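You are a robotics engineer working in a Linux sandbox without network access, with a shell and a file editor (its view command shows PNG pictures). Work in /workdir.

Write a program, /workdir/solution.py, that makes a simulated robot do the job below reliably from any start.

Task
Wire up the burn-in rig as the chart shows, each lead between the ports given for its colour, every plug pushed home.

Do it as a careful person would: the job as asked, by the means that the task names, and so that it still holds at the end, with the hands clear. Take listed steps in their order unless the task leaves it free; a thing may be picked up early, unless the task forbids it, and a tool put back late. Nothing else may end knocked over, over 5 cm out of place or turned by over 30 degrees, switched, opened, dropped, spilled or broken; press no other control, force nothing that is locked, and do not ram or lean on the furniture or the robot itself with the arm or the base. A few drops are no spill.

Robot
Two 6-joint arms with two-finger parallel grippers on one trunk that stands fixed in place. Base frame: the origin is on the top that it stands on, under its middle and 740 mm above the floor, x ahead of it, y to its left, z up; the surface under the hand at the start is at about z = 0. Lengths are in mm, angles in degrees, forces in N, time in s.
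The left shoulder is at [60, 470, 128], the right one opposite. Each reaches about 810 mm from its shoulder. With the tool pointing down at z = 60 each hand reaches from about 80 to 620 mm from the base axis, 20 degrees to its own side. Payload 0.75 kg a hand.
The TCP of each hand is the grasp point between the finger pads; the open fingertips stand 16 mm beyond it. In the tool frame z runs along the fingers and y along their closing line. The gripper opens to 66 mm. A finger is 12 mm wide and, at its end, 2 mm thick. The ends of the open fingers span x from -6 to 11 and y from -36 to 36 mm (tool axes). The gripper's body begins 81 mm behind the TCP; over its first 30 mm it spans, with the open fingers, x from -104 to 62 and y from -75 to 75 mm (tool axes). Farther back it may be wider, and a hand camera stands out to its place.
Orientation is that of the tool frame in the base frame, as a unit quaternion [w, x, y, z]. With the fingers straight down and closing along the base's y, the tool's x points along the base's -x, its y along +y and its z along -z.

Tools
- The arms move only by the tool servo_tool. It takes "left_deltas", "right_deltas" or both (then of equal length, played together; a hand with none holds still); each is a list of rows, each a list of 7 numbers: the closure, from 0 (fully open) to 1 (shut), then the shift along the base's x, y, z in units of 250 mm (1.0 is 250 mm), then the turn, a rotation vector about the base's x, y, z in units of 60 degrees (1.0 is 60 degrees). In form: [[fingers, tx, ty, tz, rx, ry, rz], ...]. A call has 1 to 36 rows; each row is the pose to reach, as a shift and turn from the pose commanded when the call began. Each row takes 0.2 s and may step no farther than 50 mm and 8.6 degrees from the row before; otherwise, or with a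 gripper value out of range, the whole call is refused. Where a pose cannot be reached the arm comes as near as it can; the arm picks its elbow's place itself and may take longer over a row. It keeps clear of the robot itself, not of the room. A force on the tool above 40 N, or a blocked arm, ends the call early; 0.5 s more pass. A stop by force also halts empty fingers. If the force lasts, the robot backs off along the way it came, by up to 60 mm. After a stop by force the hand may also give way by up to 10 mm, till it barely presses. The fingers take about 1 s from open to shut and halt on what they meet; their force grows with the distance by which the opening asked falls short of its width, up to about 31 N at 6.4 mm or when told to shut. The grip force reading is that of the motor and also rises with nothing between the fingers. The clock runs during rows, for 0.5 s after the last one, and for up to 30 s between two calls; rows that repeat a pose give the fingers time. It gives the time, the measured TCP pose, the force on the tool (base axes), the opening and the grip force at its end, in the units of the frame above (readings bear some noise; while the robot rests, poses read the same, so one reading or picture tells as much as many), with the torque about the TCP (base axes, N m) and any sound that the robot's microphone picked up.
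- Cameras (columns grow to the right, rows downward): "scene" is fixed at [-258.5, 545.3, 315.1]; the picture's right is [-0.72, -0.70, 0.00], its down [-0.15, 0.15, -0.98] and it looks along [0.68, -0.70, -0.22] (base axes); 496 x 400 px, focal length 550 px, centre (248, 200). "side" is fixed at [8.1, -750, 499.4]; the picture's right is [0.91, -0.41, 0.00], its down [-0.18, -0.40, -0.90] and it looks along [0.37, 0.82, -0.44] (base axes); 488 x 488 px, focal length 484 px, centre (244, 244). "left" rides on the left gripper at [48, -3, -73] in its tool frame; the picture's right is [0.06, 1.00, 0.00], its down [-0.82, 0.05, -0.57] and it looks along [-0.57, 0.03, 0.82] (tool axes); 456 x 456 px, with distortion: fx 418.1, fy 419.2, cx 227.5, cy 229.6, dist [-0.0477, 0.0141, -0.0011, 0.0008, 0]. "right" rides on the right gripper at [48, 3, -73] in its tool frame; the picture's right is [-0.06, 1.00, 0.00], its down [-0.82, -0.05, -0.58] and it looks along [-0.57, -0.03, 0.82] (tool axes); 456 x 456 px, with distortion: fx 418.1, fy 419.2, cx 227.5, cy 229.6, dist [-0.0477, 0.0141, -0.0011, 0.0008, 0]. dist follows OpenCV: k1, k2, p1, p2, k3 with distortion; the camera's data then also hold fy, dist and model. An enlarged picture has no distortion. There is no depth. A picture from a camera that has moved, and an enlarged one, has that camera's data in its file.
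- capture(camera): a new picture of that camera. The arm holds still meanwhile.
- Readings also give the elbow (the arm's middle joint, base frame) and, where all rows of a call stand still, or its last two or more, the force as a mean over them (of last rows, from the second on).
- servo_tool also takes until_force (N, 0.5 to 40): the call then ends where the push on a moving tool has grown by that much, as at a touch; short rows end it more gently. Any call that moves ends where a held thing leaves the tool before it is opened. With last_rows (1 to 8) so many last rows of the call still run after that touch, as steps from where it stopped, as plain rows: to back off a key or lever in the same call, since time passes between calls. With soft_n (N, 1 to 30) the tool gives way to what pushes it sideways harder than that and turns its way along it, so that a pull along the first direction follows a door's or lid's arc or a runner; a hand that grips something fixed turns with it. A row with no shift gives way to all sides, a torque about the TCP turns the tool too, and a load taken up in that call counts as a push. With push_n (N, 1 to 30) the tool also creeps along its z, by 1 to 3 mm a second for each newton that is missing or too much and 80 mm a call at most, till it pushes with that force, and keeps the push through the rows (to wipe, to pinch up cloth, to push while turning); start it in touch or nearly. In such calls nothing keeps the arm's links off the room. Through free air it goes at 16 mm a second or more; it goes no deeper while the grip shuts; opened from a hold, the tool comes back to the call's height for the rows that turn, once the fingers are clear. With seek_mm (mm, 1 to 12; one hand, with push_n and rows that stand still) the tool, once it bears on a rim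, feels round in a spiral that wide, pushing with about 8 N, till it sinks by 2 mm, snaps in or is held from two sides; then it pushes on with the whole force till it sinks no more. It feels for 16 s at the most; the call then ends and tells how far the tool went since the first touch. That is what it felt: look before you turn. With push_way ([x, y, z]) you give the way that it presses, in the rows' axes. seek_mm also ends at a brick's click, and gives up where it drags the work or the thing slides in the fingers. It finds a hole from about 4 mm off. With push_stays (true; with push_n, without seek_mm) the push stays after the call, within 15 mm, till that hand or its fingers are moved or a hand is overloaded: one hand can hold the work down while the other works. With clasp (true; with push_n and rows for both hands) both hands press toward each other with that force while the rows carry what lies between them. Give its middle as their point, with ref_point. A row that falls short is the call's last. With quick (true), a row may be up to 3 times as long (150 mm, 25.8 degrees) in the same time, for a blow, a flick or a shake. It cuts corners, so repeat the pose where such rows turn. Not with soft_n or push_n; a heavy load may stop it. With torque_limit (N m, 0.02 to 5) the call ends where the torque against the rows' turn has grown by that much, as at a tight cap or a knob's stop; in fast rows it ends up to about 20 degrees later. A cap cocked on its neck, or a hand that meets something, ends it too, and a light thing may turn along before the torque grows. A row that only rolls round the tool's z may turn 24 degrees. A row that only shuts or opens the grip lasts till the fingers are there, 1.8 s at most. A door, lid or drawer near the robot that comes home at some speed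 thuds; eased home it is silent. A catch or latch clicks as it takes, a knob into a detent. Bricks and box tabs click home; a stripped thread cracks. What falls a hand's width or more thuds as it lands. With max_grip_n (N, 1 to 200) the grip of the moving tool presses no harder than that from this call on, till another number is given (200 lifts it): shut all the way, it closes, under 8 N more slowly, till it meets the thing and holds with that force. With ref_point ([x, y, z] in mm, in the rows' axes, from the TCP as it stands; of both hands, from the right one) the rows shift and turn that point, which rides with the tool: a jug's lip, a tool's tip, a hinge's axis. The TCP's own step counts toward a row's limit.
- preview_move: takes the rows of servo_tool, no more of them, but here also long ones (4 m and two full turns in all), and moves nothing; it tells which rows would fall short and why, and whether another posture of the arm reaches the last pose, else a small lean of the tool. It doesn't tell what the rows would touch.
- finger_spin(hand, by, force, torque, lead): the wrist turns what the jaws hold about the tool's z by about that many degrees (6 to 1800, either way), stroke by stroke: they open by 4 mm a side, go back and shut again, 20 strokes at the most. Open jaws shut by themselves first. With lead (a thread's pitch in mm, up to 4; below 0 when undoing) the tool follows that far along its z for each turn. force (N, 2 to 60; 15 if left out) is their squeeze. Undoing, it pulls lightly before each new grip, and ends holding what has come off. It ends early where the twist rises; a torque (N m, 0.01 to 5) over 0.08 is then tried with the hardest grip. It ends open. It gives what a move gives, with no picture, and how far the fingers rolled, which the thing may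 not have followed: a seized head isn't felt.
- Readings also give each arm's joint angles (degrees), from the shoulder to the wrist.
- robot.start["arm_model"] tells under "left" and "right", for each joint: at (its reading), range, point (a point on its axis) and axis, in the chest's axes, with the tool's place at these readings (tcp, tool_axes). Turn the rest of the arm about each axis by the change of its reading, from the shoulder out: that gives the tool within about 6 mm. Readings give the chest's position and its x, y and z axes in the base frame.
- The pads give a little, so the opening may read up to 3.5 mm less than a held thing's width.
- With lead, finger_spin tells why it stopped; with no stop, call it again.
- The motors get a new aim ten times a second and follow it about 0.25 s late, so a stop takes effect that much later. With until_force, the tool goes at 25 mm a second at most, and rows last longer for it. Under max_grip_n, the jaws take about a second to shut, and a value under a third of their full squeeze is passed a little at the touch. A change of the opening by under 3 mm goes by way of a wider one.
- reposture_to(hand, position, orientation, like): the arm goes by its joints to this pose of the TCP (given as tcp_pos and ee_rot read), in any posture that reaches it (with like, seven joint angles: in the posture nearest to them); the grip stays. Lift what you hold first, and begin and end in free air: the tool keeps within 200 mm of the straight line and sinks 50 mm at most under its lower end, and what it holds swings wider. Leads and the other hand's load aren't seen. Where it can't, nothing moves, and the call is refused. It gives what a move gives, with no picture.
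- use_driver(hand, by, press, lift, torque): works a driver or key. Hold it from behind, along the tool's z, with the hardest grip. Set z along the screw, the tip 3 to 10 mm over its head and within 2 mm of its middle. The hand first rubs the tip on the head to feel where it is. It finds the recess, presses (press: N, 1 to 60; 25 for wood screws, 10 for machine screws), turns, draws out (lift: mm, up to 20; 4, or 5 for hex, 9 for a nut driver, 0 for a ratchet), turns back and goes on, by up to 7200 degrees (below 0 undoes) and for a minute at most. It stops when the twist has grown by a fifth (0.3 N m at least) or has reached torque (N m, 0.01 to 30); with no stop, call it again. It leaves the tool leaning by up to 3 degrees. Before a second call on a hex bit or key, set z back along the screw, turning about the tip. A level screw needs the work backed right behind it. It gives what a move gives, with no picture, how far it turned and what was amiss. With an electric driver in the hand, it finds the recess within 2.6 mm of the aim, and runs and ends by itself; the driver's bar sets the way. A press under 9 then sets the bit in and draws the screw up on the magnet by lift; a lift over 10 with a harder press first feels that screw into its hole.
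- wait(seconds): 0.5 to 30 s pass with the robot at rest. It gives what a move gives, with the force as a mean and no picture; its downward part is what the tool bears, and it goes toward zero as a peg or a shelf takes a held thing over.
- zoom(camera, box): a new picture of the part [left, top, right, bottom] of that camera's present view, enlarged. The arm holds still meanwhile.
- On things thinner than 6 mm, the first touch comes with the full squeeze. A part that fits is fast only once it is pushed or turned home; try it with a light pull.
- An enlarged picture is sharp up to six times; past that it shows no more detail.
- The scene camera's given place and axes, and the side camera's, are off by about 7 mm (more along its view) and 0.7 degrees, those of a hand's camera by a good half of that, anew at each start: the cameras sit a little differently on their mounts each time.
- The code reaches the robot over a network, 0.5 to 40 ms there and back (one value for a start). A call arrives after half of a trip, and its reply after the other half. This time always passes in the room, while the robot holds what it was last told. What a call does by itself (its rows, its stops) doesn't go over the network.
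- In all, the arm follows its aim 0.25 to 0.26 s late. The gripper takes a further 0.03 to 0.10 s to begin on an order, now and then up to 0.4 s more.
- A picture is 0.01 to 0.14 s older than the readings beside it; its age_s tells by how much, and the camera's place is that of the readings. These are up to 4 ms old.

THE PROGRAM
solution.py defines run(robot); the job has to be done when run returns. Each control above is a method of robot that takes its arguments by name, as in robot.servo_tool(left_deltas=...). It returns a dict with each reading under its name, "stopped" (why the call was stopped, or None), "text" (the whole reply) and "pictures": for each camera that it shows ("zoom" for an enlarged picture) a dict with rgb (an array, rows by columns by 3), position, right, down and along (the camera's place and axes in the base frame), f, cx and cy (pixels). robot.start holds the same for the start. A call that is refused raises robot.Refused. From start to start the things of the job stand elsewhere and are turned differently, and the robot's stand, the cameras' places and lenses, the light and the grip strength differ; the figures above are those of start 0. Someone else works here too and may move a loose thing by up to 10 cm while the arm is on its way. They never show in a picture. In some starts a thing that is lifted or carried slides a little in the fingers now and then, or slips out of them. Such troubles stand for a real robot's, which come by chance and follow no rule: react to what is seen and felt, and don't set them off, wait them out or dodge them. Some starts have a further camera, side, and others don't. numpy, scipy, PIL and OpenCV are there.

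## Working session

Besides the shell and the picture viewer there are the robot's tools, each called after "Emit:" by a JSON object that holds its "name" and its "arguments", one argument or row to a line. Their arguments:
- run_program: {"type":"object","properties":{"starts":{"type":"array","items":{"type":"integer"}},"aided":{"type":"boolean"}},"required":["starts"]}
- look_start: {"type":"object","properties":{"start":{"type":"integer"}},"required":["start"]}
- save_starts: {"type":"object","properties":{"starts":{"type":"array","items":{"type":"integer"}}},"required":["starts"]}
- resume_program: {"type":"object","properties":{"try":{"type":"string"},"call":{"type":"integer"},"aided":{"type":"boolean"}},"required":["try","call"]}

Start 0 reads:
clock: 0.0
left_tcp_pos: [334.4, 117.6, 230.0]
left_ee_rot: [-0.004, 0.0, 1.0, 0.006]
left_ft_force: [-0.9, -0.2, 0.8]
left_ft_torque: [0.0, -0.03, 0.0]
left_finger_gap: 66.0
left_grip_force: 0.0
left_joint angles: [52.1, 18.5, 0.0, 64.6, 0.0, 97.7, 52.1]
left_elbow: [153.0, 349.9, 394.0]
right_tcp_pos: [297.9, -192.1, 264.4]
right_ee_rot: [-0.004, -0.001, 1.0, -0.003]
right_ft_force: [-0.2, 0.1, 0.0]
right_ft_torque: [-0.01, -0.06, 0.0]
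right_finger_gap: 66.0
right_grip_force: 0.0
right_joint angles: [49.4, 2.0, 0.0, 80.7, 0.1, 97.9, 49.3]
right_elbow: [106.0, -416.8, 425.9]
chest position: [-0.0, 0.0, 127.8]
chest axes: [[1.0, 0.0004, 0.0], [-0.0004, 1.0, 0.0], [0.0, 0.0, 1.0]]
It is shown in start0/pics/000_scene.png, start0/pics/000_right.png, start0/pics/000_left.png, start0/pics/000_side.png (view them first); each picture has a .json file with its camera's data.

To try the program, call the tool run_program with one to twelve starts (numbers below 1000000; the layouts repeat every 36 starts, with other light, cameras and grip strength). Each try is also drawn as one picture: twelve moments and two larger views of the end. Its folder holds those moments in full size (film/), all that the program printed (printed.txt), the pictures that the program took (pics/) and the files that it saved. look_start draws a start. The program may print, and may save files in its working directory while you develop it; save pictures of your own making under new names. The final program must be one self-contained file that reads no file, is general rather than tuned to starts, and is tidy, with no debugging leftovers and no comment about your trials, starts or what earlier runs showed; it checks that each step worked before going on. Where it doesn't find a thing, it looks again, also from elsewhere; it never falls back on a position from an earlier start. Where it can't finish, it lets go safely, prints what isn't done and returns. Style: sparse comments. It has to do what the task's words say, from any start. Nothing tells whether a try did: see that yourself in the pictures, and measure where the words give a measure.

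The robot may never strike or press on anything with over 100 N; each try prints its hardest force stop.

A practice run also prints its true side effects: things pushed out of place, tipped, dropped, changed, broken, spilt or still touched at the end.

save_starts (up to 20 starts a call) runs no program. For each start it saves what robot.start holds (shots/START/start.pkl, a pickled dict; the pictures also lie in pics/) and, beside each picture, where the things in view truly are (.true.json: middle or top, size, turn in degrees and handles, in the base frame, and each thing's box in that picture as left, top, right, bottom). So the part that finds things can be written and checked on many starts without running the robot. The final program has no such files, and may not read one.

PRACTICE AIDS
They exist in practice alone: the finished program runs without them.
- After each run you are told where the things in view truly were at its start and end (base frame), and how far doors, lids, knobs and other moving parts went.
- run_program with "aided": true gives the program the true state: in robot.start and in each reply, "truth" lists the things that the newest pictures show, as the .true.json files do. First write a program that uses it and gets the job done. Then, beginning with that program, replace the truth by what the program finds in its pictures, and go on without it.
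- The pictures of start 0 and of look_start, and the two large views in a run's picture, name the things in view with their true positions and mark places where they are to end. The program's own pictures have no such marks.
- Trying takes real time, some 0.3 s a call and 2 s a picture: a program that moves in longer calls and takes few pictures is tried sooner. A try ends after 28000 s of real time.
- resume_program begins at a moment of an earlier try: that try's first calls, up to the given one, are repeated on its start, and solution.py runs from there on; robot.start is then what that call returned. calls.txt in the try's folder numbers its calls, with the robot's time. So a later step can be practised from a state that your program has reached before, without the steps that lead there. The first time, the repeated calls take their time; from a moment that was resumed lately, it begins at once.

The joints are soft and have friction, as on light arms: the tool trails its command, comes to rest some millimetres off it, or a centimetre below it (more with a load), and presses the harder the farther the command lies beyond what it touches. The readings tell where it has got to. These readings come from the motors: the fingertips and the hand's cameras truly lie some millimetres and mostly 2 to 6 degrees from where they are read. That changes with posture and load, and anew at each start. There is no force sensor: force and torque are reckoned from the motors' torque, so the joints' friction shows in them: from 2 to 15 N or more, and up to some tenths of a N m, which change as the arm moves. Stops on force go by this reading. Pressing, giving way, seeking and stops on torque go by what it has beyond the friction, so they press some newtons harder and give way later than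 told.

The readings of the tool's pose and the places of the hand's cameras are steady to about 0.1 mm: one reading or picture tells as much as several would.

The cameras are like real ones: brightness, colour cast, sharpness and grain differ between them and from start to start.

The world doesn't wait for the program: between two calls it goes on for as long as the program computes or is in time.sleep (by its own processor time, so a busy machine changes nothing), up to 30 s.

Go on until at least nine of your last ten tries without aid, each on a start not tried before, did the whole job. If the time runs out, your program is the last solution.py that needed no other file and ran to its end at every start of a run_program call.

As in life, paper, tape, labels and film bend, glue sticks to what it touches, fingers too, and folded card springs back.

```bash
cd /workdir; ls -laR . | head -50; cat start0/pics/*.json; nproc; free -g; python3 -c "import cv2, numpy, scipy; print(cv2.__version__, numpy.__version__, scipy.__version__)"; python3 --version; pip list 2>/dev/null
```

```text
.:
total 16
drwxr-xr-x  4 agent agent 4096 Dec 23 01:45 .
drwxr-xr-x 22 root  root  4096 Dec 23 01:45 ..
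drwxr-xr-x  2 agent agent 4096 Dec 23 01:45 pics
drwxr-xr-x  3 agent agent 4096 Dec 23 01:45 start0

./pics:
total 8
drwxr-xr-x 2 agent agent 4096 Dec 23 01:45 .
drwxr-xr-x 4 agent agent 4096 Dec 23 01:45 ..

./start0:
total 12
drwxr-xr-x 3 agent agent 4096 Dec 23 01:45 .
drwxr-xr-x 4 agent agent 4096 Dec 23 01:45 ..
drwxr-xr-x 2 agent agent 4096 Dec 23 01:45 pics

./start0/pics:
total 1264
drwxr-xr-x 2 agent agent   4096 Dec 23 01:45 .
drwxr-xr-x 3 agent agent   4096 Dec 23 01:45 ..
-rw-r--r-- 1 agent agent    273 Jan  1  1970 000_left.json
-rw-r--r-- 1 agent agent 292427 Jan  1  1970 000_left.png
-rw-r--r-- 1 agent agent    276 Jan  1  1970 000_right.json
-rw-r--r-- 1 agent agent 239197 Jan  1  1970 000_right.png
-rw-r--r-- 1 agent agent    195 Jan  1  1970 000_scene.json
-rw-r--r-- 1 agent agent 310309 Jan  1  1970 000_scene.png
-rw-r--r-- 1 agent agent    194 Jan  1  1970 000_side.json
-rw-r--r-- 1 agent agent 421793 Jan  1  1970 000_side.png
{"position": [287.4, 114.3, 303.1], "right": [-0.0607, 0.9981, 0.012], "down": [0.8216, 0.0432, 0.5684], "along": [0.5668, 0.0444, -0.8226], "f": 418.1, "cx": 227.5, "cy": 229.6, "fy": 419.2, "dist": [-0.0477, 0.0141, -0.0011, 0.0008, 0], "model": "radial", "age_s": 0.042}{"position": [249.7, -189.2, 338.5], "right": [0.0579, 0.9983, -0.0052], "down": [0.8207, -0.0446, 0.5697], "along": [0.5685, -0.0372, -0.8219], "f": 418.1, "cx": 227.5, "cy": 229.6, "fy": 419.2, "dist": [-0.0477, 0.0141, -0.0011, 0.0008, 0], "model": "radial", "age_s": 0.04}{"position": [-258.5, 545.3, 315.1], "right": [-0.7169, -0.6971, 0.0], "down": [-0.15, 0.1543, -0.9766], "along": [0.6808, -0.7002, -0.2152], "f": 549.5, "cx": 248.0, "cy": 200.0, "age_s": 0.084}{"position": [8.1, -750.0, 499.4], "right": [0.9116, -0.4112, 0.0], "down": [-0.1822, -0.4039, -0.8965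], "along": [0.3686, 0.8172, -0.4431], "f": 484.0, "cx": 244.0, "cy": 244.0, "age_s": 0.061}2
               total        used        free      shared  buff/cache   available
Mem:               3           0           3           0           0           3
Swap:              0           0           0
4.12.0 2.3.5 1.16.1
Python 3.13.15
```

View /workdir/start0/pics/000_scene.png

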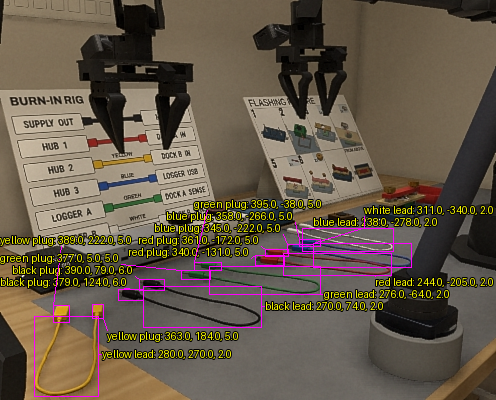

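View /workdir/start0/pics/000_right.png

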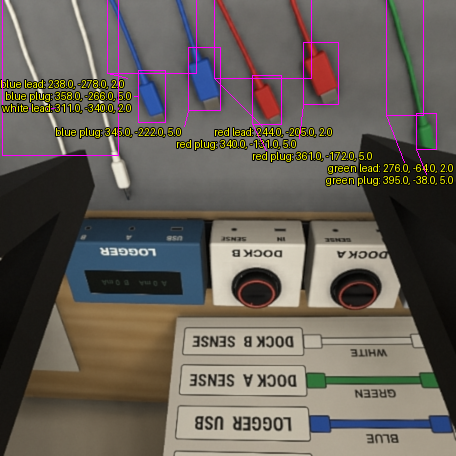

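View /workdir/start0/pics/000_left.png

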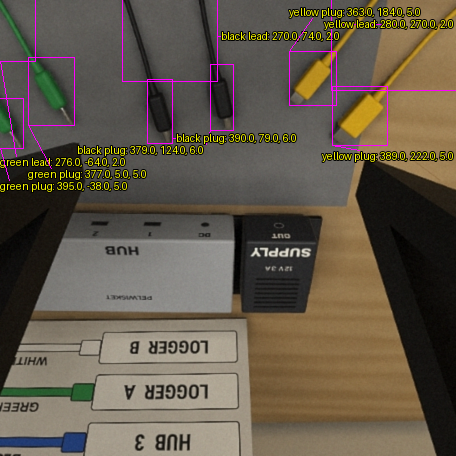

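View /workdir/start0/pics/000_side.png

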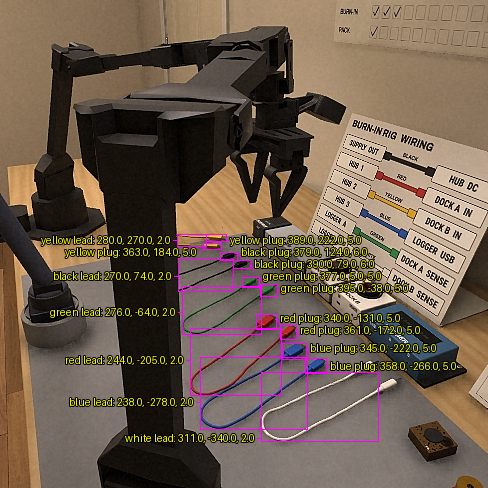

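Emit:
{"name": "save_starts", "arguments": {
  "starts": [0,1,2,3,4,5,6,7,8,9,10,11,12,13,14,15,16,17,18,19]
}}

```text
shots/0: start.pkl, pics/000_scene.true.json, pics/000_right.true.json, pics/000_left.true.json, pics/000_side.true.json
shots/1: start.pkl, pics/000_scene.true.json, pics/000_right.true.json, pics/000_left.true.json, pics/000_side.true.json
shots/2: start.pkl, pics/000_scene.true.json, pics/000_right.true.json, pics/000_left.true.json, pics/000_side.true.json
shots/3: start.pkl, pics/000_scene.true.json, pics/000_right.true.json, pics/000_left.true.json, pics/000_side.true.json
shots/4: start.pkl, pics/000_scene.true.json, pics/000_right.true.json, pics/000_left.true.json, pics/000_side.true.json
shots/5: start.pkl, pics/000_scene.true.json, pics/000_right.true.json, pics/000_left.true.json, pics/000_side.true.json
shots/6: start.pkl, pics/000_scene.true.json, pics/000_right.true.json, pics/000_left.true.json, pics/000_side.true.json
shots/7: start.pkl, pics/000_scene.true.json, pics/000_right.true.json, pics/000_left.true.json, pics/000_side.true.json
shots/8: start.pkl, pics/000_scene.true.json, pics/000_right.true.json, pics/000_left.true.json, pics/000_side.true.json
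shots/9: start.pkl, pics/000_scene.true.json, pics/000_right.true.json, pics/000_left.true.json, pics/000_side.true.json
shots/10: start.pkl, pics/000_scene.true.json, pics/000_right.true.json, pics/000_left.true.json, pics/000_side.true.json
shots/11: start.pkl, pics/000_scene.true.json, pics/000_right.true.json, pics/000_left.true.json, pics/000_side.true.json
shots/12: start.pkl, pics/000_scene.true.json, pics/000_right.true.json, pics/000_left.true.json, pics/000_side.true.json
shots/13: start.pkl, pics/000_scene.true.json, pics/000_right.true.json, pics/000_left.true.json, pics/000_side.true.json
shots/14: start.pkl, pics/000_scene.true.json, pics/000_right.true.json, pics/000_left.true.json, pics/000_side.true.json
shots/15: start.pkl, pics/000_scene.true.json, pics/000_right.true.json, pics/000_left.true.json, pics/000_side.true.json
shots/16: start.pkl, pics/000_scene.true.json, pics/000_right.true.json, pics/000_left.true.json, pics/000_side.true.json
shots/17: start.pkl, pics/000_scene.true.json, pics/000_right.true.json, pics/000_left.true.json, pics/000_side.true.json
shots/18: start.pkl, pics/000_scene.true.json, pics/000_right.true.json, pics/000_left.true.json, pics/000_side.true.json
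shots/19: start.pkl, pics/000_scene.true.json, pics/000_right.true.json, pics/000_left.true.json, pics/000_side.true.json
```

Emit:
{"name": "save_starts", "arguments": {
  "starts": [20,21,22,23,24,25,26,27,28,29,30,31,32,33,34,35]
}}

```text
shots/20: start.pkl, pics/000_scene.true.json, pics/000_right.true.json, pics/000_left.true.json, pics/000_side.true.json
shots/21: start.pkl, pics/000_scene.true.json, pics/000_right.true.json, pics/000_left.true.json, pics/000_side.true.json
shots/22: start.pkl, pics/000_scene.true.json, pics/000_right.true.json, pics/000_left.true.json, pics/000_side.true.json
shots/23: start.pkl, pics/000_scene.true.json, pics/000_right.true.json, pics/000_left.true.json, pics/000_side.true.json
shots/24: start.pkl, pics/000_scene.true.json, pics/000_right.true.json, pics/000_left.true.json, pics/000_side.true.json
shots/25: start.pkl, pics/000_scene.true.json, pics/000_right.true.json, pics/000_left.true.json, pics/000_side.true.json
shots/26: start.pkl, pics/000_scene.true.json, pics/000_right.true.json, pics/000_left.true.json, pics/000_side.true.json
shots/27: start.pkl, pics/000_scene.true.json, pics/000_right.true.json, pics/000_left.true.json, pics/000_side.true.json
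shots/28: start.pkl, pics/000_scene.true.json, pics/000_right.true.json, pics/000_left.true.json, pics/000_side.true.json
shots/29: start.pkl, pics/000_scene.true.json, pics/000_right.true.json, pics/000_left.true.json, pics/000_side.true.json
shots/30: start.pkl, pics/000_scene.true.json, pics/000_right.true.json, pics/000_left.true.json, pics/000_side.true.json
shots/31: start.pkl, pics/000_scene.true.json, pics/000_right.true.json, pics/000_left.true.json, pics/000_side.true.json
shots/32: start.pkl, pics/000_scene.true.json, pics/000_right.true.json, pics/000_left.true.json, pics/000_side.true.json
shots/33: start.pkl, pics/000_scene.true.json, pics/000_right.true.json, pics/000_left.true.json, pics/000_side.true.json
shots/34: start.pkl, pics/000_scene.true.json, pics/000_right.true.json, pics/000_left.true.json, pics/000_side.true.json
shots/35: start.pkl, pics/000_scene.true.json, pics/000_right.true.json, pics/000_left.true.json, pics/000_side.true.json
```

```bash
cd /workdir; ls shots/0 shots/0/pics; for c in scene right left side; do echo; echo $c; cat shots/0/pics/000_$c.true.json; done; python3 -c "
import pickle
d=pickle.load(open('shots/0/start.pkl','rb'))
for k,v in d.items():
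    if k=='pictures':
        for c,p in v.items(): print(c,{a:(b.shape if a=='rgb' else b) for a,b in p.items()})
    else: print(k,':',v)
"
```

```text
shots/0:
pics
start.pkl

shots/0/pics:
000_left.json
000_left.png
000_left.true.json
000_right.json
000_right.png
000_right.true.json
000_scene.json
000_scene.png
000_scene.true.json
000_side.json
000_side.png
000_side.true.json

scene
{"time_s": 0.0, "things": [{"name": "black lead", "centre": [270.0, 74.0, 2.0], "corners": [[193.0, 74.0, 2.0], [199.0, 43.0, 2.0], [365.0, 73.0, 6.0], [354.0, 118.0, 6.0]], "top_z": 6.0, "box": [143, 286, 261, 327]}, {"name": "black plug", "centre": [379.0, 124.0, 6.0], "size": [12.0, 11.0, 38.0], "yaw": -76.0, "tilt": 90, "foot_top_z": [0.0, 11.0], "box": [118, 289, 143, 300]}, {"name": "black plug", "centre": [390.0, 79.0, 6.0], "size": [12.0, 11.0, 38.0], "yaw": -76.0, "tilt": 90, "foot_top_z": [0.0, 11.0], "box": [139, 279, 164, 290]}, {"name": "red lead", "centre": [244.0, -205.0, 2.0], "corners": [[166.0, -225.0, 2.0], [182.0, -252.0, 2.0], [340.0, -183.0, 5.0], [316.0, -143.0, 5.0]], "top_z": 5.0, "box": [283, 253, 391, 275]}, {"name": "red plug", "centre": [340.0, -131.0, 5.0], "size": [17.0, 10.0, 39.0], "yaw": -64.0, "tilt": 90, "foot_top_z": [0.0, 10.0], "box": [255, 255, 284, 265]}, {"name": "red plug", "centre": [361.0, -172.0, 5.0], "size": [13.0, 9.0, 32.0], "yaw": -64.0, "tilt": 90, "foot_top_z": [0.0, 9.0], "box": [265, 249, 288, 256]}, {"name": "yellow lead", "centre": [280.0, 270.0, 2.0], "corners": [[211.0, 296.0, 2.0], [344.0, 197.0, 5.0], [367.0, 237.0, 5.0], [235.0, 327.0, 2.0]], "top_z": 5.0, "box": [34, 316, 98, 396]}, {"name": "yellow plug", "centre": [389.0, 222.0, 5.0], "size": [17.0, 10.0, 39.0], "yaw": -125.0, "tilt": 90, "foot_top_z": [0.0, 10.0], "box": [53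, 305, 69, 322]}, {"name": "yellow plug", "centre": [363.0, 184.0, 5.0], "size": [13.0, 9.0, 32.0], "yaw": -125.0, "tilt": 90, "foot_top_z": [0.0, 9.0], "box": [92, 304, 103, 318]}, {"name": "blue lead", "centre": [238.0, -278.0, 2.0], "corners": [[162.0, -281.0, 2.0], [172.0, -315.0, 2.0], [336.0, -273.0, 5.0], [319.0, -230.0, 5.0]], "top_z": 5.0, "box": [313, 243, 411, 267]}, {"name": "blue plug", "centre": [345.0, -222.0, 5.0], "size": [17.0, 10.0, 39.0], "yaw": -74.0, "tilt": 90, "foot_top_z": [0.0, 10.0], "box": [287, 244, 313, 253]}, {"name": "blue plug", "centre": [358.0, -266.0, 5.0], "size": [13.0, 9.0, 32.0], "yaw": -74.0, "tilt": 90, "foot_top_z": [0.0, 9.0], "box": [299, 239, 320, 246]}, {"name": "green lead", "centre": [276.0, -64.0, 2.0], "corners": [[202.0, -76.0, 2.0], [217.0, -109.0, 2.0], [370.0, -49.0, 5.0], [352.0, -6.0, 5.0]], "top_z": 5.0, "box": [209, 266, 320, 294]}, {"name": "green plug", "centre": [377.0, 5.0, 5.0], "size": [11.0, 10.0, 41.0], "yaw": -67.0, "tilt": 90, "foot_top_z": [0.0, 10.0], "box": [181, 270, 210, 279]}, {"name": "green plug", "centre": [395.0, -38.0, 5.0], "size": [11.0, 10.0, 41.0], "yaw": -67.0, "tilt": 90, "foot_top_z": [0.0, 10.0], "box": [194, 262, 221, 270]}, {"name": "white lead", "centre": [311.0, -340.0, 2.0], "corners": [[233.0, -328.0, 2.0], [234.0, -365.0, 2.0], [408.0, -352.0, 5.0], [403.0, -306.0, 5.0]], "top_z": 5.0, "box": [302, 228, 393, 251]}]}
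right
{"time_s": 0.0, "things": [{"name": "black lead", "centre": [270.0, 74.0, 2.0], "corners": [[193.0, 74.0, 2.0], [199.0, 43.0, 2.0], [365.0, 73.0, 6.0], [354.0, 118.0, 6.0]], "top_z": 6.0}, {"name": "black plug", "centre": [379.0, 124.0, 6.0], "size": [12.0, 11.0, 38.0], "yaw": -76.0, "tilt": 90, "foot_top_z": [0.0, 11.0]}, {"name": "black plug", "centre": [390.0, 79.0, 6.0], "size": [12.0, 11.0, 38.0], "yaw": -76.0, "tilt": 90, "foot_top_z": [0.0, 11.0]}, {"name": "red lead", "centre": [244.0, -205.0, 2.0], "corners": [[166.0, -225.0, 2.0], [182.0, -252.0, 2.0], [340.0, -183.0, 5.0], [316.0, -143.0, 5.0]], "top_z": 5.0, "box": [214, -3, 311, 78]}, {"name": "red plug", "centre": [340.0, -131.0, 5.0], "size": [17.0, 10.0, 39.0], "yaw": -64.0, "tilt": 90, "foot_top_z": [0.0, 10.0], "box": [303, 42, 338, 104]}, {"name": "red plug", "centre": [361.0, -172.0, 5.0], "size": [13.0, 9.0, 32.0], "yaw": -64.0, "tilt": 90, "foot_top_z": [0.0, 9.0], "box": [252, 75, 281, 124]}, {"name": "yellow lead", "centre": [280.0, 270.0, 2.0], "corners": [[211.0, 296.0, 2.0], [344.0, 197.0, 5.0], [367.0, 237.0, 5.0], [235.0, 327.0, 2.0]], "top_z": 5.0}, {"name": "yellow plug", "centre": [389.0, 222.0, 5.0], "size": [17.0, 10.0, 39.0], "yaw": -125.0, "tilt": 90, "foot_top_z": [0.0, 10.0]}, {"name": "yellow plug", "centre": [363.0, 184.0, 5.0], "size": [13.0, 9.0, 32.0], "yaw": -125.0, "tilt": 90, "foot_top_z": [0.0, 9.0]}, {"name": "blue lead", "centre": [238.0, -278.0, 2.0], "corners": [[162.0, -281.0, 2.0], [172.0, -315.0, 2.0], [336.0, -273.0, 5.0], [319.0, -230.0, 5.0]], "top_z": 5.0, "box": [107, -3, 196, 73]}, {"name": "blue plug", "centre": [345.0, -222.0, 5.0], "size": [17.0, 10.0, 39.0], "yaw": -74.0, "tilt": 90, "foot_top_z": [0.0, 10.0], "box": [188, 47, 220, 110]}, {"name": "blue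 plug", "centre": [358.0, -266.0, 5.0], "size": [13.0, 9.0, 32.0], "yaw": -74.0, "tilt": 90, "foot_top_z": [0.0, 9.0], "box": [138, 70, 165, 122]}, {"name": "green lead", "centre": [276.0, -64.0, 2.0], "corners": [[202.0, -76.0, 2.0], [217.0, -109.0, 2.0], [370.0, -49.0, 5.0], [352.0, -6.0, 5.0]], "top_z": 5.0, "box": [386, -2, 423, 115]}, {"name": "green plug", "centre": [377.0, 5.0, 5.0], "size": [11.0, 10.0, 41.0], "yaw": -67.0, "tilt": 90, "foot_top_z": [0.0, 10.0]}, {"name": "green plug", "centre": [395.0, -38.0, 5.0], "size": [11.0, 10.0, 41.0], "yaw": -67.0, "tilt": 90, "foot_top_z": [0.0, 10.0], "box": [416, 113, 436, 149]}, {"name": "white lead", "centre": [311.0, -340.0, 2.0], "corners": [[233.0, -328.0, 2.0], [234.0, -365.0, 2.0], [408.0, -352.0, 5.0], [403.0, -306.0, 5.0]], "top_z": 5.0, "box": [2, -3, 118, 155]}]}
left
{"time_s": 0.0, "things": [{"name": "black lead", "centre": [270.0, 74.0, 2.0], "corners": [[193.0, 74.0, 2.0], [199.0, 43.0, 2.0], [365.0, 73.0, 6.0], [354.0, 118.0, 6.0]], "top_z": 6.0, "box": [122, -3, 217, 81]}, {"name": "black plug", "centre": [379.0, 124.0, 6.0], "size": [12.0, 11.0, 38.0], "yaw": -76.0, "tilt": 90, "foot_top_z": [0.0, 11.0], "box": [210, 64, 233, 130]}, {"name": "black plug", "centre": [390.0, 79.0, 6.0], "size": [12.0, 11.0, 38.0], "yaw": -76.0, "tilt": 90, "foot_top_z": [0.0, 11.0], "box": [147, 79, 172, 143]}, {"name": "red lead", "centre": [244.0, -205.0, 2.0], "corners": [[166.0, -225.0, 2.0], [182.0, -252.0, 2.0], [340.0, -183.0, 5.0], [316.0, -143.0, 5.0]], "top_z": 5.0}, {"name": "red plug", "centre": [340.0, -131.0, 5.0], "size": [17.0, 10.0, 39.0], "yaw": -64.0, "tilt": 90, "foot_top_z": [0.0, 10.0]}, {"name": "red plug", "centre": [361.0, -172.0, 5.0], "size": [13.0, 9.0, 32.0], "yaw": -64.0, "tilt": 90, "foot_top_z":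 [0.0, 9.0]}, {"name": "yellow lead", "centre": [280.0, 270.0, 2.0], "corners": [[211.0, 296.0, 2.0], [344.0, 197.0, 5.0], [367.0, 237.0, 5.0], [235.0, 327.0, 2.0]], "top_z": 5.0, "box": [331, -3, 459, 90]}, {"name": "yellow plug", "centre": [389.0, 222.0, 5.0], "size": [17.0, 10.0, 39.0], "yaw": -125.0, "tilt": 90, "foot_top_z": [0.0, 10.0], "box": [332, 86, 387, 145]}, {"name": "yellow plug", "centre": [363.0, 184.0, 5.0], "size": [13.0, 9.0, 32.0], "yaw": -125.0, "tilt": 90, "foot_top_z": [0.0, 9.0], "box": [289, 51, 336, 105]}, {"name": "blue lead", "centre": [238.0, -278.0, 2.0], "corners": [[162.0, -281.0, 2.0], [172.0, -315.0, 2.0], [336.0, -273.0, 5.0], [319.0, -230.0, 5.0]], "top_z": 5.0}, {"name": "blue plug", "centre": [345.0, -222.0, 5.0], "size": [17.0, 10.0, 39.0], "yaw": -74.0, "tilt": 90, "foot_top_z": [0.0, 10.0]}, {"name": "blue plug", "centre": [358.0, -266.0, 5.0], "size": [13.0, 9.0, 32.0], "yaw": -74.0, "tilt": 90, "foot_top_z": [0.0, 9.0]}, {"name": "green lead", "centre": [276.0, -64.0, 2.0], "corners": [[202.0, -76.0, 2.0], [217.0, -109.0, 2.0], [370.0, -49.0, 5.0], [352.0, -6.0, 5.0]], "top_z": 5.0, "box": [-3, -2, 35, 61]}, {"name": "green plug", "centre": [377.0, 5.0, 5.0], "size": [11.0, 10.0, 41.0], "yaw": -67.0, "tilt": 90, "foot_top_z": [0.0, 10.0], "box": [28, 57, 74, 125]}, {"name": "green plug", "centre": [395.0, -38.0, 5.0], "size": [11.0, 10.0, 41.0], "yaw": -67.0, "tilt": 90, "foot_top_z": [0.0, 10.0], "box": [-4, 98, 23, 148]}, {"name": "white lead", "centre": [311.0, -340.0, 2.0], "corners": [[233.0, -328.0, 2.0], [234.0, -365.0, 2.0], [408.0, -352.0, 5.0], [403.0, -306.0, 5.0]], "top_z": 5.0}]}
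side
{"time_s": 0.0, "things": [{"name": "black lead", "centre": [270.0, 74.0, 2.0], "corners": [[193.0, 74.0, 2.0], [199.0, 43.0, 2.0], [365.0, 73.0, 6.0], [354.0, 118.0, 6.0]], "top_z": 6.0, "box": [178, 259, 233, 291]}, {"name": "black plug", "centre": [379.0, 124.0, 6.0], "size": [12.0, 11.0, 38.0], "yaw": -76.0, "tilt": 90, "foot_top_z": [0.0, 11.0], "box": [220, 252, 237, 260]}, {"name": "black plug", "centre": [390.0, 79.0, 6.0], "size": [12.0, 11.0, 38.0], "yaw": -76.0, "tilt": 90, "foot_top_z": [0.0, 11.0], "box": [233, 260, 250, 268]}, {"name": "red lead", "centre": [244.0, -205.0, 2.0], "corners": [[166.0, -225.0, 2.0], [182.0, -252.0, 2.0], [340.0, -183.0, 5.0], [316.0, -143.0, 5.0]], "top_z": 5.0, "box": [190, 328, 281, 395]}, {"name": "red plug", "centre": [340.0, -131.0, 5.0], "size": [17.0, 10.0, 39.0], "yaw": -64.0, "tilt": 90, "foot_top_z": [0.0, 10.0], "box": [256, 314, 276, 329]}, {"name": "red plug", "centre": [361.0, -172.0, 5.0], "size": [13.0, 9.0, 32.0], "yaw": -64.0, "tilt": 90, "foot_top_z": [0.0, 9.0], "box": [280, 325, 296, 339]}, {"name": "yellow lead", "centre": [280.0, 270.0, 2.0], "corners": [[211.0, 296.0, 2.0], [344.0, 197.0, 5.0], [367.0, 237.0, 5.0], [235.0, 327.0, 2.0]], "top_z": 5.0, "box": [177, 234, 206, 246]}, {"name": "yellow plug", "centre": [389.0, 222.0, 5.0], "size": [17.0, 10.0, 39.0], "yaw": -125.0, "tilt": 90, "foot_top_z": [0.0, 10.0], "box": [206, 234, 226, 241]}, {"name": "yellow plug", "centre": [363.0, 184.0, 5.0], "size": [13.0, 9.0, 32.0], "yaw": -125.0, "tilt": 90, "foot_top_z": [0.0, 9.0], "box": [203, 243, 221, 249]}, {"name": "blue lead", "centre": [238.0, -278.0, 2.0], "corners": [[162.0, -281.0, 2.0], [172.0, -315.0, 2.0], [336.0, -273.0, 5.0], [319.0, -230.0, 5.0]], "top_z": 5.0, "box": [200, 357, 307, 429]},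 {"name": "blue plug", "centre": [345.0, -222.0, 5.0], "size": [17.0, 10.0, 39.0], "yaw": -74.0, "tilt": 90, "foot_top_z": [0.0, 10.0], "box": [282, 343, 306, 359]}, {"name": "blue plug", "centre": [358.0, -266.0, 5.0], "size": [13.0, 9.0, 32.0], "yaw": -74.0, "tilt": 90, "foot_top_z": [0.0, 9.0], "box": [305, 358, 326, 373]}, {"name": "green lead", "centre": [276.0, -64.0, 2.0], "corners": [[202.0, -76.0, 2.0], [217.0, -109.0, 2.0], [370.0, -49.0, 5.0], [352.0, -6.0, 5.0]], "top_z": 5.0, "box": [182, 286, 261, 334]}, {"name": "green plug", "centre": [377.0, 5.0, 5.0], "size": [11.0, 10.0, 41.0], "yaw": -67.0, "tilt": 90, "foot_top_z": [0.0, 10.0], "box": [242, 277, 259, 287]}, {"name": "green plug", "centre": [395.0, -38.0, 5.0], "size": [11.0, 10.0, 41.0], "yaw": -67.0, "tilt": 90, "foot_top_z": [0.0, 10.0], "box": [260, 284, 277, 296]}, {"name": "white lead", "centre": [311.0, -340.0, 2.0], "corners": [[233.0, -328.0, 2.0], [234.0, -365.0, 2.0], [408.0, -352.0, 5.0], [403.0, -306.0, 5.0]], "top_z": 5.0, "box": [261, 372, 378, 441]}]}stopped : None
text : clock: 0.0
left_tcp_pos: [334.4, 117.6, 230.0]
left_ee_rot: [-0.004, 0.0, 1.0, 0.006]
left_ft_force: [-0.9, -0.2, 0.8]
left_ft_torque: [0.0, -0.03, 0.0]
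left_finger_gap: 66.0
left_grip_force: 0.0
left_joint angles: [52.1, 18.5, 0.0, 64.6, 0.0, 97.7, 52.1]
left_elbow: [153.0, 349.9, 394.0]
right_tcp_pos: [297.9, -192.1, 264.4]
right_ee_rot: [-0.004, -0.001, 1.0, -0.003]
right_ft_force: [-0.2, 0.1, 0.0]
right_ft_torque: [-0.01, -0.06, 0.0]
right_finger_gap: 66.0
right_grip_force: 0.0
right_joint angles: [49.4, 2.0, 0.0, 80.7, 0.1, 97.9, 49.3]
right_elbow: [106.0, -416.8, 425.9]
chest position: [-0.0, 0.0, 127.8]
chest axes: [[1.0, 0.0004, 0.0], [-0.0004, 1.0, 0.0], [0.0, 0.0, 1.0]]
clock : 0.0
left_tcp_pos : [334.4, 117.6, 230.0]
left_ee_rot : [-0.004, 0.0, 1.0, 0.006]
left_ft_force : [-0.9, -0.2, 0.8]
left_ft_torque : [0.0, -0.03, 0.0]
left_finger_gap : 66.0
left_grip_force : 0.0
left_joint angles : [52.1, 18.5, 0.0, 64.6, 0.0, 97.7, 52.1]
left_elbow : [153.0, 349.9, 394.0]
right_tcp_pos : [297.9, -192.1, 264.4]
right_ee_rot : [-0.004, -0.001, 1.0, -0.003]
right_ft_force : [-0.2, 0.1, 0.0]
right_ft_torque : [-0.01, -0.06, 0.0]
right_finger_gap : 66.0
right_grip_force : 0.0
right_joint angles : [49.4, 2.0, 0.0, 80.7, 0.1, 97.9, 49.3]
right_elbow : [106.0, -416.8, 425.9]
chest position : [-0.0, 0.0, 127.8]
chest axes : [[1.0, 0.0004, 0.0], [-0.0004, 1.0, 0.0], [0.0, 0.0, 1.0]]
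scene {'position': array([-258.5,  545.3,  315.1]), 'right': array([-0.7169, -0.6971,  0.    ]), 'down': array([-0.15  ,  0.1543, -0.9766]), 'along': array([ 0.6808, -0.7002, -0.2152]), 'f': 549.5, 'cx': 248.0, 'cy': 200.0, 'age_s': 0.084, 'rgb': (400, 496, 3)}
right {'position': array([ 249.7, -189.2,  338.5]), 'right': array([ 0.0579,  0.9983, -0.0052]), 'down': array([ 0.8207, -0.0446,  0.5697]), 'along': array([ 0.5685, -0.0372, -0.8219]), 'f': 418.1, 'cx': 227.5, 'cy': 229.6, 'fy': 419.2, 'dist': array([-0.0477,  0.0141, -0.0011,  0.0008,  0.    ]), 'model': 'radial', 'age_s': 0.04, 'rgb': (456, 456, 3)}
left {'position': array([287.4, 114.3, 303.1]), 'right': array([-0.0607,  0.9981,  0.012 ]), 'down': array([0.8216, 0.0432, 0.5684]), 'along': array([ 0.5668,  0.0444, -0.8226]), 'f': 418.1, 'cx': 227.5, 'cy': 229.6, 'fy': 419.2, 'dist': array([-0.0477,  0.0141, -0.0011,  0.0008,  0.    ]), 'model': 'radial', 'age_s': 0.042, 'rgb': (456, 456, 3)}
side {'position': array([   8.1, -750. ,  499.4]), 'right': array([ 0.9116, -0.4112,  0.    ]), 'down': array([-0.1822, -0.4039, -0.8965]), 'along': array([ 0.3686,  0.8172, -0.4431]), 'f': 484.0, 'cx': 244.0, 'cy': 244.0, 'age_s': 0.061, 'rgb': (488, 488, 3)}
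arm_model : {'left': {'at': [52.09, 18.49, 0.0, 64.63, 0.03, 97.73, 52.06], 'range': [[-175.0, 175.0], [-104.0, 70.0], [0.0, 0.0], [2.0, 178.0], [-175.0, 175.0], [-105.0, 126.0], [-175.0, 175.0]], 'point': [[60.0, 470.0, -48.0], [60.0, 470.0, 0.0], [60.0, 470.0, 0.0], [153.2, 350.4, 265.7], [275.2, 193.7, 289.7], [336.2, 115.4, 301.6], [335.2, 116.6, 196.9]], 'axis': [[0.0, 0.0, -1.0], [0.7889, 0.6145, 0.0], [0.0, 0.0, 0.0], [0.7889, 0.6145, 0.0], [-0.61, 0.7832, -0.1199], [0.789, 0.6144, -0.0005], [0.0094, -0.0114, 0.9999]], 'slides': [False, False, False, False, False, False, False], 'tcp': [334.4, 117.7, 101.9], 'tool_axes': [[-1.0, -0.0003, 0.0086], [-0.0002, 0.9999, 0.0114], [-0.0086, 0.0114, -0.9999]]}, 'right': {'at': [49.38, 1.96, 0.0, 80.67, 0.14, 97.87, 49.28], 'range': [[-175.0, 175.0], [-104.0, 70.0], [0.0, 0.0], [2.0, 178.0], [-175.0, 175.0], [-105.0, 126.0], [-175.0, 175.0]], 'point': [[60.0, -470.0, -48.0], [60.0, -470.0, 0.0], [60.0, -470.0, 0.0], [105.4, -417.0, 297.8], [234.5, -266.5, 323.5], [299.1, -191.2, 336.3], [298.3, -191.7, 231.6]], 'axis': [[0.0, 0.0, 1.0], [-0.7591, 0.651, 0.0], [0.0, 0.0, 0.0], [-0.7591, 0.651, 0.0], [0.6456, 0.7528, 0.1283], [-0.7593, 0.6508, 0.0024], [-0.0074, -0.0049, -1.0]], 'slides': [False, False, False, False, False, False, False], 'tcp': [297.7, -192.2, 136.6], 'tool_axes': [[-1.0, -0.0014, 0.0066], [-0.0014, 1.0, -0.0049], [-0.0066, -0.0049, -1.0]]}}
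```

```bash
cd /workdir; mkdir -p dev v; cat > dev/mont.py <<'E'
import sys,pickle,numpy as np,cv2
def load(s): return pickle.load(open(f'/workdir/shots/{s}/start.pkl','rb'))
rows=[]
for s in map(int,sys.argv[2:]):
    d=load(s);r=[]
    for c in ['left','right','scene','side']:
        if c in d['pictures']:
            im=d['pictures'][c]['rgb']
            if c in('left','right'): im=im[::-1,::-1]
            im=cv2.resize(np.ascontiguousarray(im),(int(im.shape[1]*456/im.shape[0]),456))
        else: im=np.zeros((456,456,3),np.uint8)
        r.append(im)
    rows.append(np.hstack(r))
w=max(r.shape[1] for r in rows)
rows=[np.pad(r,((0,0),(0,w-r.shape[1]),(0,0))) for r in rows]
cv2.imwrite(sys.argv[1],np.vstack(rows)[:,:,::-1])
E
python3 dev/mont.py v/a.png 0 1 2; python3 dev/mont.py v/b.png 3 4 5; python3 -c "
import pickle,json,glob
names=set()
for s in range(36):
    d=pickle.load(open(f'shots/{s}/start.pkl','rb'))
    print(s,list(d['pictures']),d['left_tcp_pos'],d['right_tcp_pos'],d['chest position'],d['pictures']['scene']['position'],d['pictures']['left']['f'],d['pictures']['left']['rgb'].shape)
    for f in glob.glob(f'shots/{s}/pics/*.true.json'):
        for t in json.load(open(f))['things']: names.add(t['name'])
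print(names)
"
```

```text
0 ['scene', 'right', 'left', 'side'] [334.4, 117.6, 230.0] [297.9, -192.1, 264.4] [-0.0, 0.0, 127.8] [-258.5  545.3  315.1] 418.1 (456, 456, 3)
1 ['scene', 'right', 'left', 'side'] [329.8, 129.1, 231.0] [318.4, -155.5, 267.6] [-0.0, 0.2, 128.0] [-213.4  467.5  582.4] 418.1 (456, 456, 3)
2 ['scene', 'right', 'left', 'side'] [343.7, 86.3, 230.3] [298.9, -191.0, 275.2] [-0.0, 0.0, 128.0] [148.8 680.7 402.8] 418.1 (456, 456, 3)
3 ['scene', 'right', 'left', 'side'] [326.5, 138.0, 230.7] [318.9, -155.4, 256.6] [0.1, -0.1, 128.1] [-266.7 -582.9  402. ] 418.1 (456, 456, 3)
4 ['scene', 'right', 'left', 'side'] [336.4, 111.5, 230.0] [318.9, -154.0, 231.1] [0.1, -0.0, 128.0] [ 612.1 -713.1  657.3] 418.1 (456, 456, 3)
5 ['scene', 'right', 'left', 'side'] [338.4, 106.4, 255.9] [323.4, -143.6, 231.3] [0.1, -0.1, 127.8] [-251.2  462.7  608.3] 418.1 (456, 456, 3)
6 ['scene', 'right', 'left', 'side'] [340.7, 98.4, 260.2] [318.5, -155.5, 270.0] [0.2, 0.1, 127.9] [ 158.7 -708.6  674.2] 418.1 (456, 456, 3)
7 ['scene', 'right', 'left', 'side'] [351.6, 47.7, 228.6] [358.7, -292.3, 258.7] [0.1, 0.1, 128.0] [-308.6  357.1  382.6] 418.1 (456, 456, 3)
8 ['scene', 'right', 'left', 'side'] [266.4, 114.9, 288.1] [320.8, -149.4, 230.8] [0.1, 0.2, 128.1] [ 158.6 -801.9  590.9] 418.1 (456, 456, 3)
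9 ['scene', 'right', 'left', 'side'] [313.0, 165.7, 231.0] [323.3, -144.9, 230.4] [-0.1, 0.0, 127.9] [ 54.8 716.  417.4] 418.1 (456, 456, 3)
10 ['scene', 'right', 'left', 'side'] [267.5, 112.2, 284.7] [312.6, -166.6, 268.9] [-0.1, 0.1, 128.1] [-283.1  475.5  316.1] 418.1 (456, 456, 3)
11 ['scene', 'right', 'left', 'side'] [340.7, 99.2, 266.6] [315.0, -162.7, 231.1] [-0.2, 0.0, 128.0] [  -1.  -748.7  436.8] 418.1 (456, 456, 3)
12 ['scene', 'right', 'left', 'side'] [339.2, 103.1, 229.9] [297.9, -192.0, 287.9] [0.1, -0.1, 127.9] [-256.8  460.   474.1] 418.1 (456, 456, 3)
13 ['scene', 'right', 'left', 'side'] [335.7, 113.5, 230.5] [298.9, -190.4, 262.5] [-0.0, 0.0, 127.9] [-201.7  573.   375.9] 418.1 (456, 456, 3)
14 ['scene', 'right', 'left', 'side'] [330.4, 128.8, 230.7] [329.5, -130.9, 230.9] [0.0, 0.1, 128.0] [621.7 463.3 760.6] 418.1 (456, 456, 3)
15 ['scene', 'right', 'left', 'side'] [319.4, 153.2, 231.2] [331.6, -123.7, 230.3] [0.1, 0.0, 127.9] [  19.  -737.   463.2] 418.1 (456, 456, 3)
16 ['scene', 'right', 'left', 'side'] [280.5, 73.9, 269.7] [310.3, -170.7, 231.0] [-0.1, -0.0, 128.1] [126.  683.6 360.5] 418.1 (456, 456, 3)
17 ['scene', 'right', 'left', 'side'] [337.7, 107.8, 230.1] [320.4, -151.2, 231.1] [0.2, -0.0, 128.1] [-221.3  514.3  373. ] 418.1 (456, 456, 3)
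18 ['scene', 'right', 'left', 'side'] [350.5, 51.7, 229.5] [361.7, -210.4, 231.2] [-0.0, 0.0, 127.9] [ 170.3 -887.1  395.2] 418.1 (456, 456, 3)
19 ['scene', 'right', 'left', 'side'] [306.8, 178.1, 289.4] [334.6, -117.1, 230.9] [-0.1, -0.0, 128.0] [115.6 790.9 314.5] 418.1 (456, 456, 3)
20 ['scene', 'right', 'left', 'side'] [334.7, 116.9, 266.0] [313.9, -163.9, 231.6] [0.0, 0.1, 128.1] [-222.7  532.8  308.6] 418.1 (456, 456, 3)
21 ['scene', 'right', 'left', 'side'] [320.2, 151.3, 231.0] [280.2, -75.2, 257.4] [0.0, -0.1, 128.1] [120.6 729.3 428.6] 418.1 (456, 456, 3)
22 ['scene', 'right', 'left', 'side'] [310.3, 170.5, 231.5] [340.6, -96.6, 230.4] [0.1, -0.1, 128.2] [ 97.  738.3 358.6] 418.1 (456, 456, 3)
23 ['scene', 'right', 'left', 'side'] [321.1, 150.3, 231.0] [356.6, -217.7, 231.8] [0.2, -0.1, 128.1] [-153.1  457.5  591.9] 418.1 (456, 456, 3)
24 ['scene', 'right', 'left', 'side'] [318.2, 155.9, 231.6] [310.8, -170.2, 231.5] [-0.0, -0.2, 128.0] [101.9 672.3 354.7] 418.1 (456, 456, 3)
25 ['scene', 'right', 'left', 'side'] [341.4, 95.6, 266.7] [323.8, -144.9, 264.5] [-0.0, 0.1, 128.1] [-263.7  446.1  303.1] 418.1 (456, 456, 3)
26 ['scene', 'right', 'left', 'side'] [337.3, 108.4, 230.5] [303.8, -182.7, 277.7] [-0.1, 0.1, 128.1] [-119.8  317.2  725.6] 418.1 (456, 456, 3)
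27 ['scene', 'right', 'left', 'side'] [336.4, 111.8, 230.3] [356.5, -218.9, 231.9] [-0.1, 0.2, 128.1] [195.4 684.6 402.7] 418.1 (456, 456, 3)
28 ['scene', 'right', 'left', 'side'] [332.7, 122.0, 231.1] [318.4, -156.7, 272.2] [0.2, 0.0, 127.9] [-179.2  520.   603.7] 418.1 (456, 456, 3)
29 ['scene', 'right', 'left', 'side'] [351.5, 46.3, 229.3] [328.8, -259.2, 232.3] [-0.0, 0.1, 128.0] [-263.6  472.7  366.4] 418.1 (456, 456, 3)
30 ['scene', 'right', 'left', 'side'] [358.5, 215.8, 231.5] [325.8, -138.5, 231.1] [0.1, -0.0, 127.9] [ 17.3 721.4 317.9] 418.1 (456, 456, 3)
31 ['scene', 'right', 'left', 'side'] [349.7, 58.1, 229.4] [297.7, -192.6, 270.3] [-0.1, 0.1, 127.9] [-356.   472.8  924.1] 418.1 (456, 456, 3)
32 ['scene', 'right', 'left', 'side'] [280.7, 75.6, 282.8] [307.2, -176.3, 287.8] [0.1, 0.0, 127.9] [ 105.4 -792.5  470.5] 418.1 (456, 456, 3)
33 ['scene', 'right', 'left', 'side'] [319.9, 153.5, 278.4] [332.9, -122.1, 251.3] [-0.1, -0.1, 127.9] [ 46.1 721.4 478.7] 418.1 (456, 456, 3)
34 ['scene', 'right', 'left', 'side'] [290.1, 5.7, 229.3] [286.6, -208.4, 305.1] [-0.1, -0.2, 128.2] [ 145.7 -957.5  362.7] 418.1 (456, 456, 3)
35 ['scene', 'right', 'left', 'side'] [316.3, 160.4, 231.9] [324.0, -144.6, 264.2] [-0.0, 0.0, 127.9] [239.6 744.4 354.7] 418.1 (456, 456, 3)
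{'green plug', 'blue lead', 'white lead', 'yellow lead', 'black lead', 'yellow plug', 'blue plug', 'red lead', 'red plug', 'green lead', 'black plug'}
```

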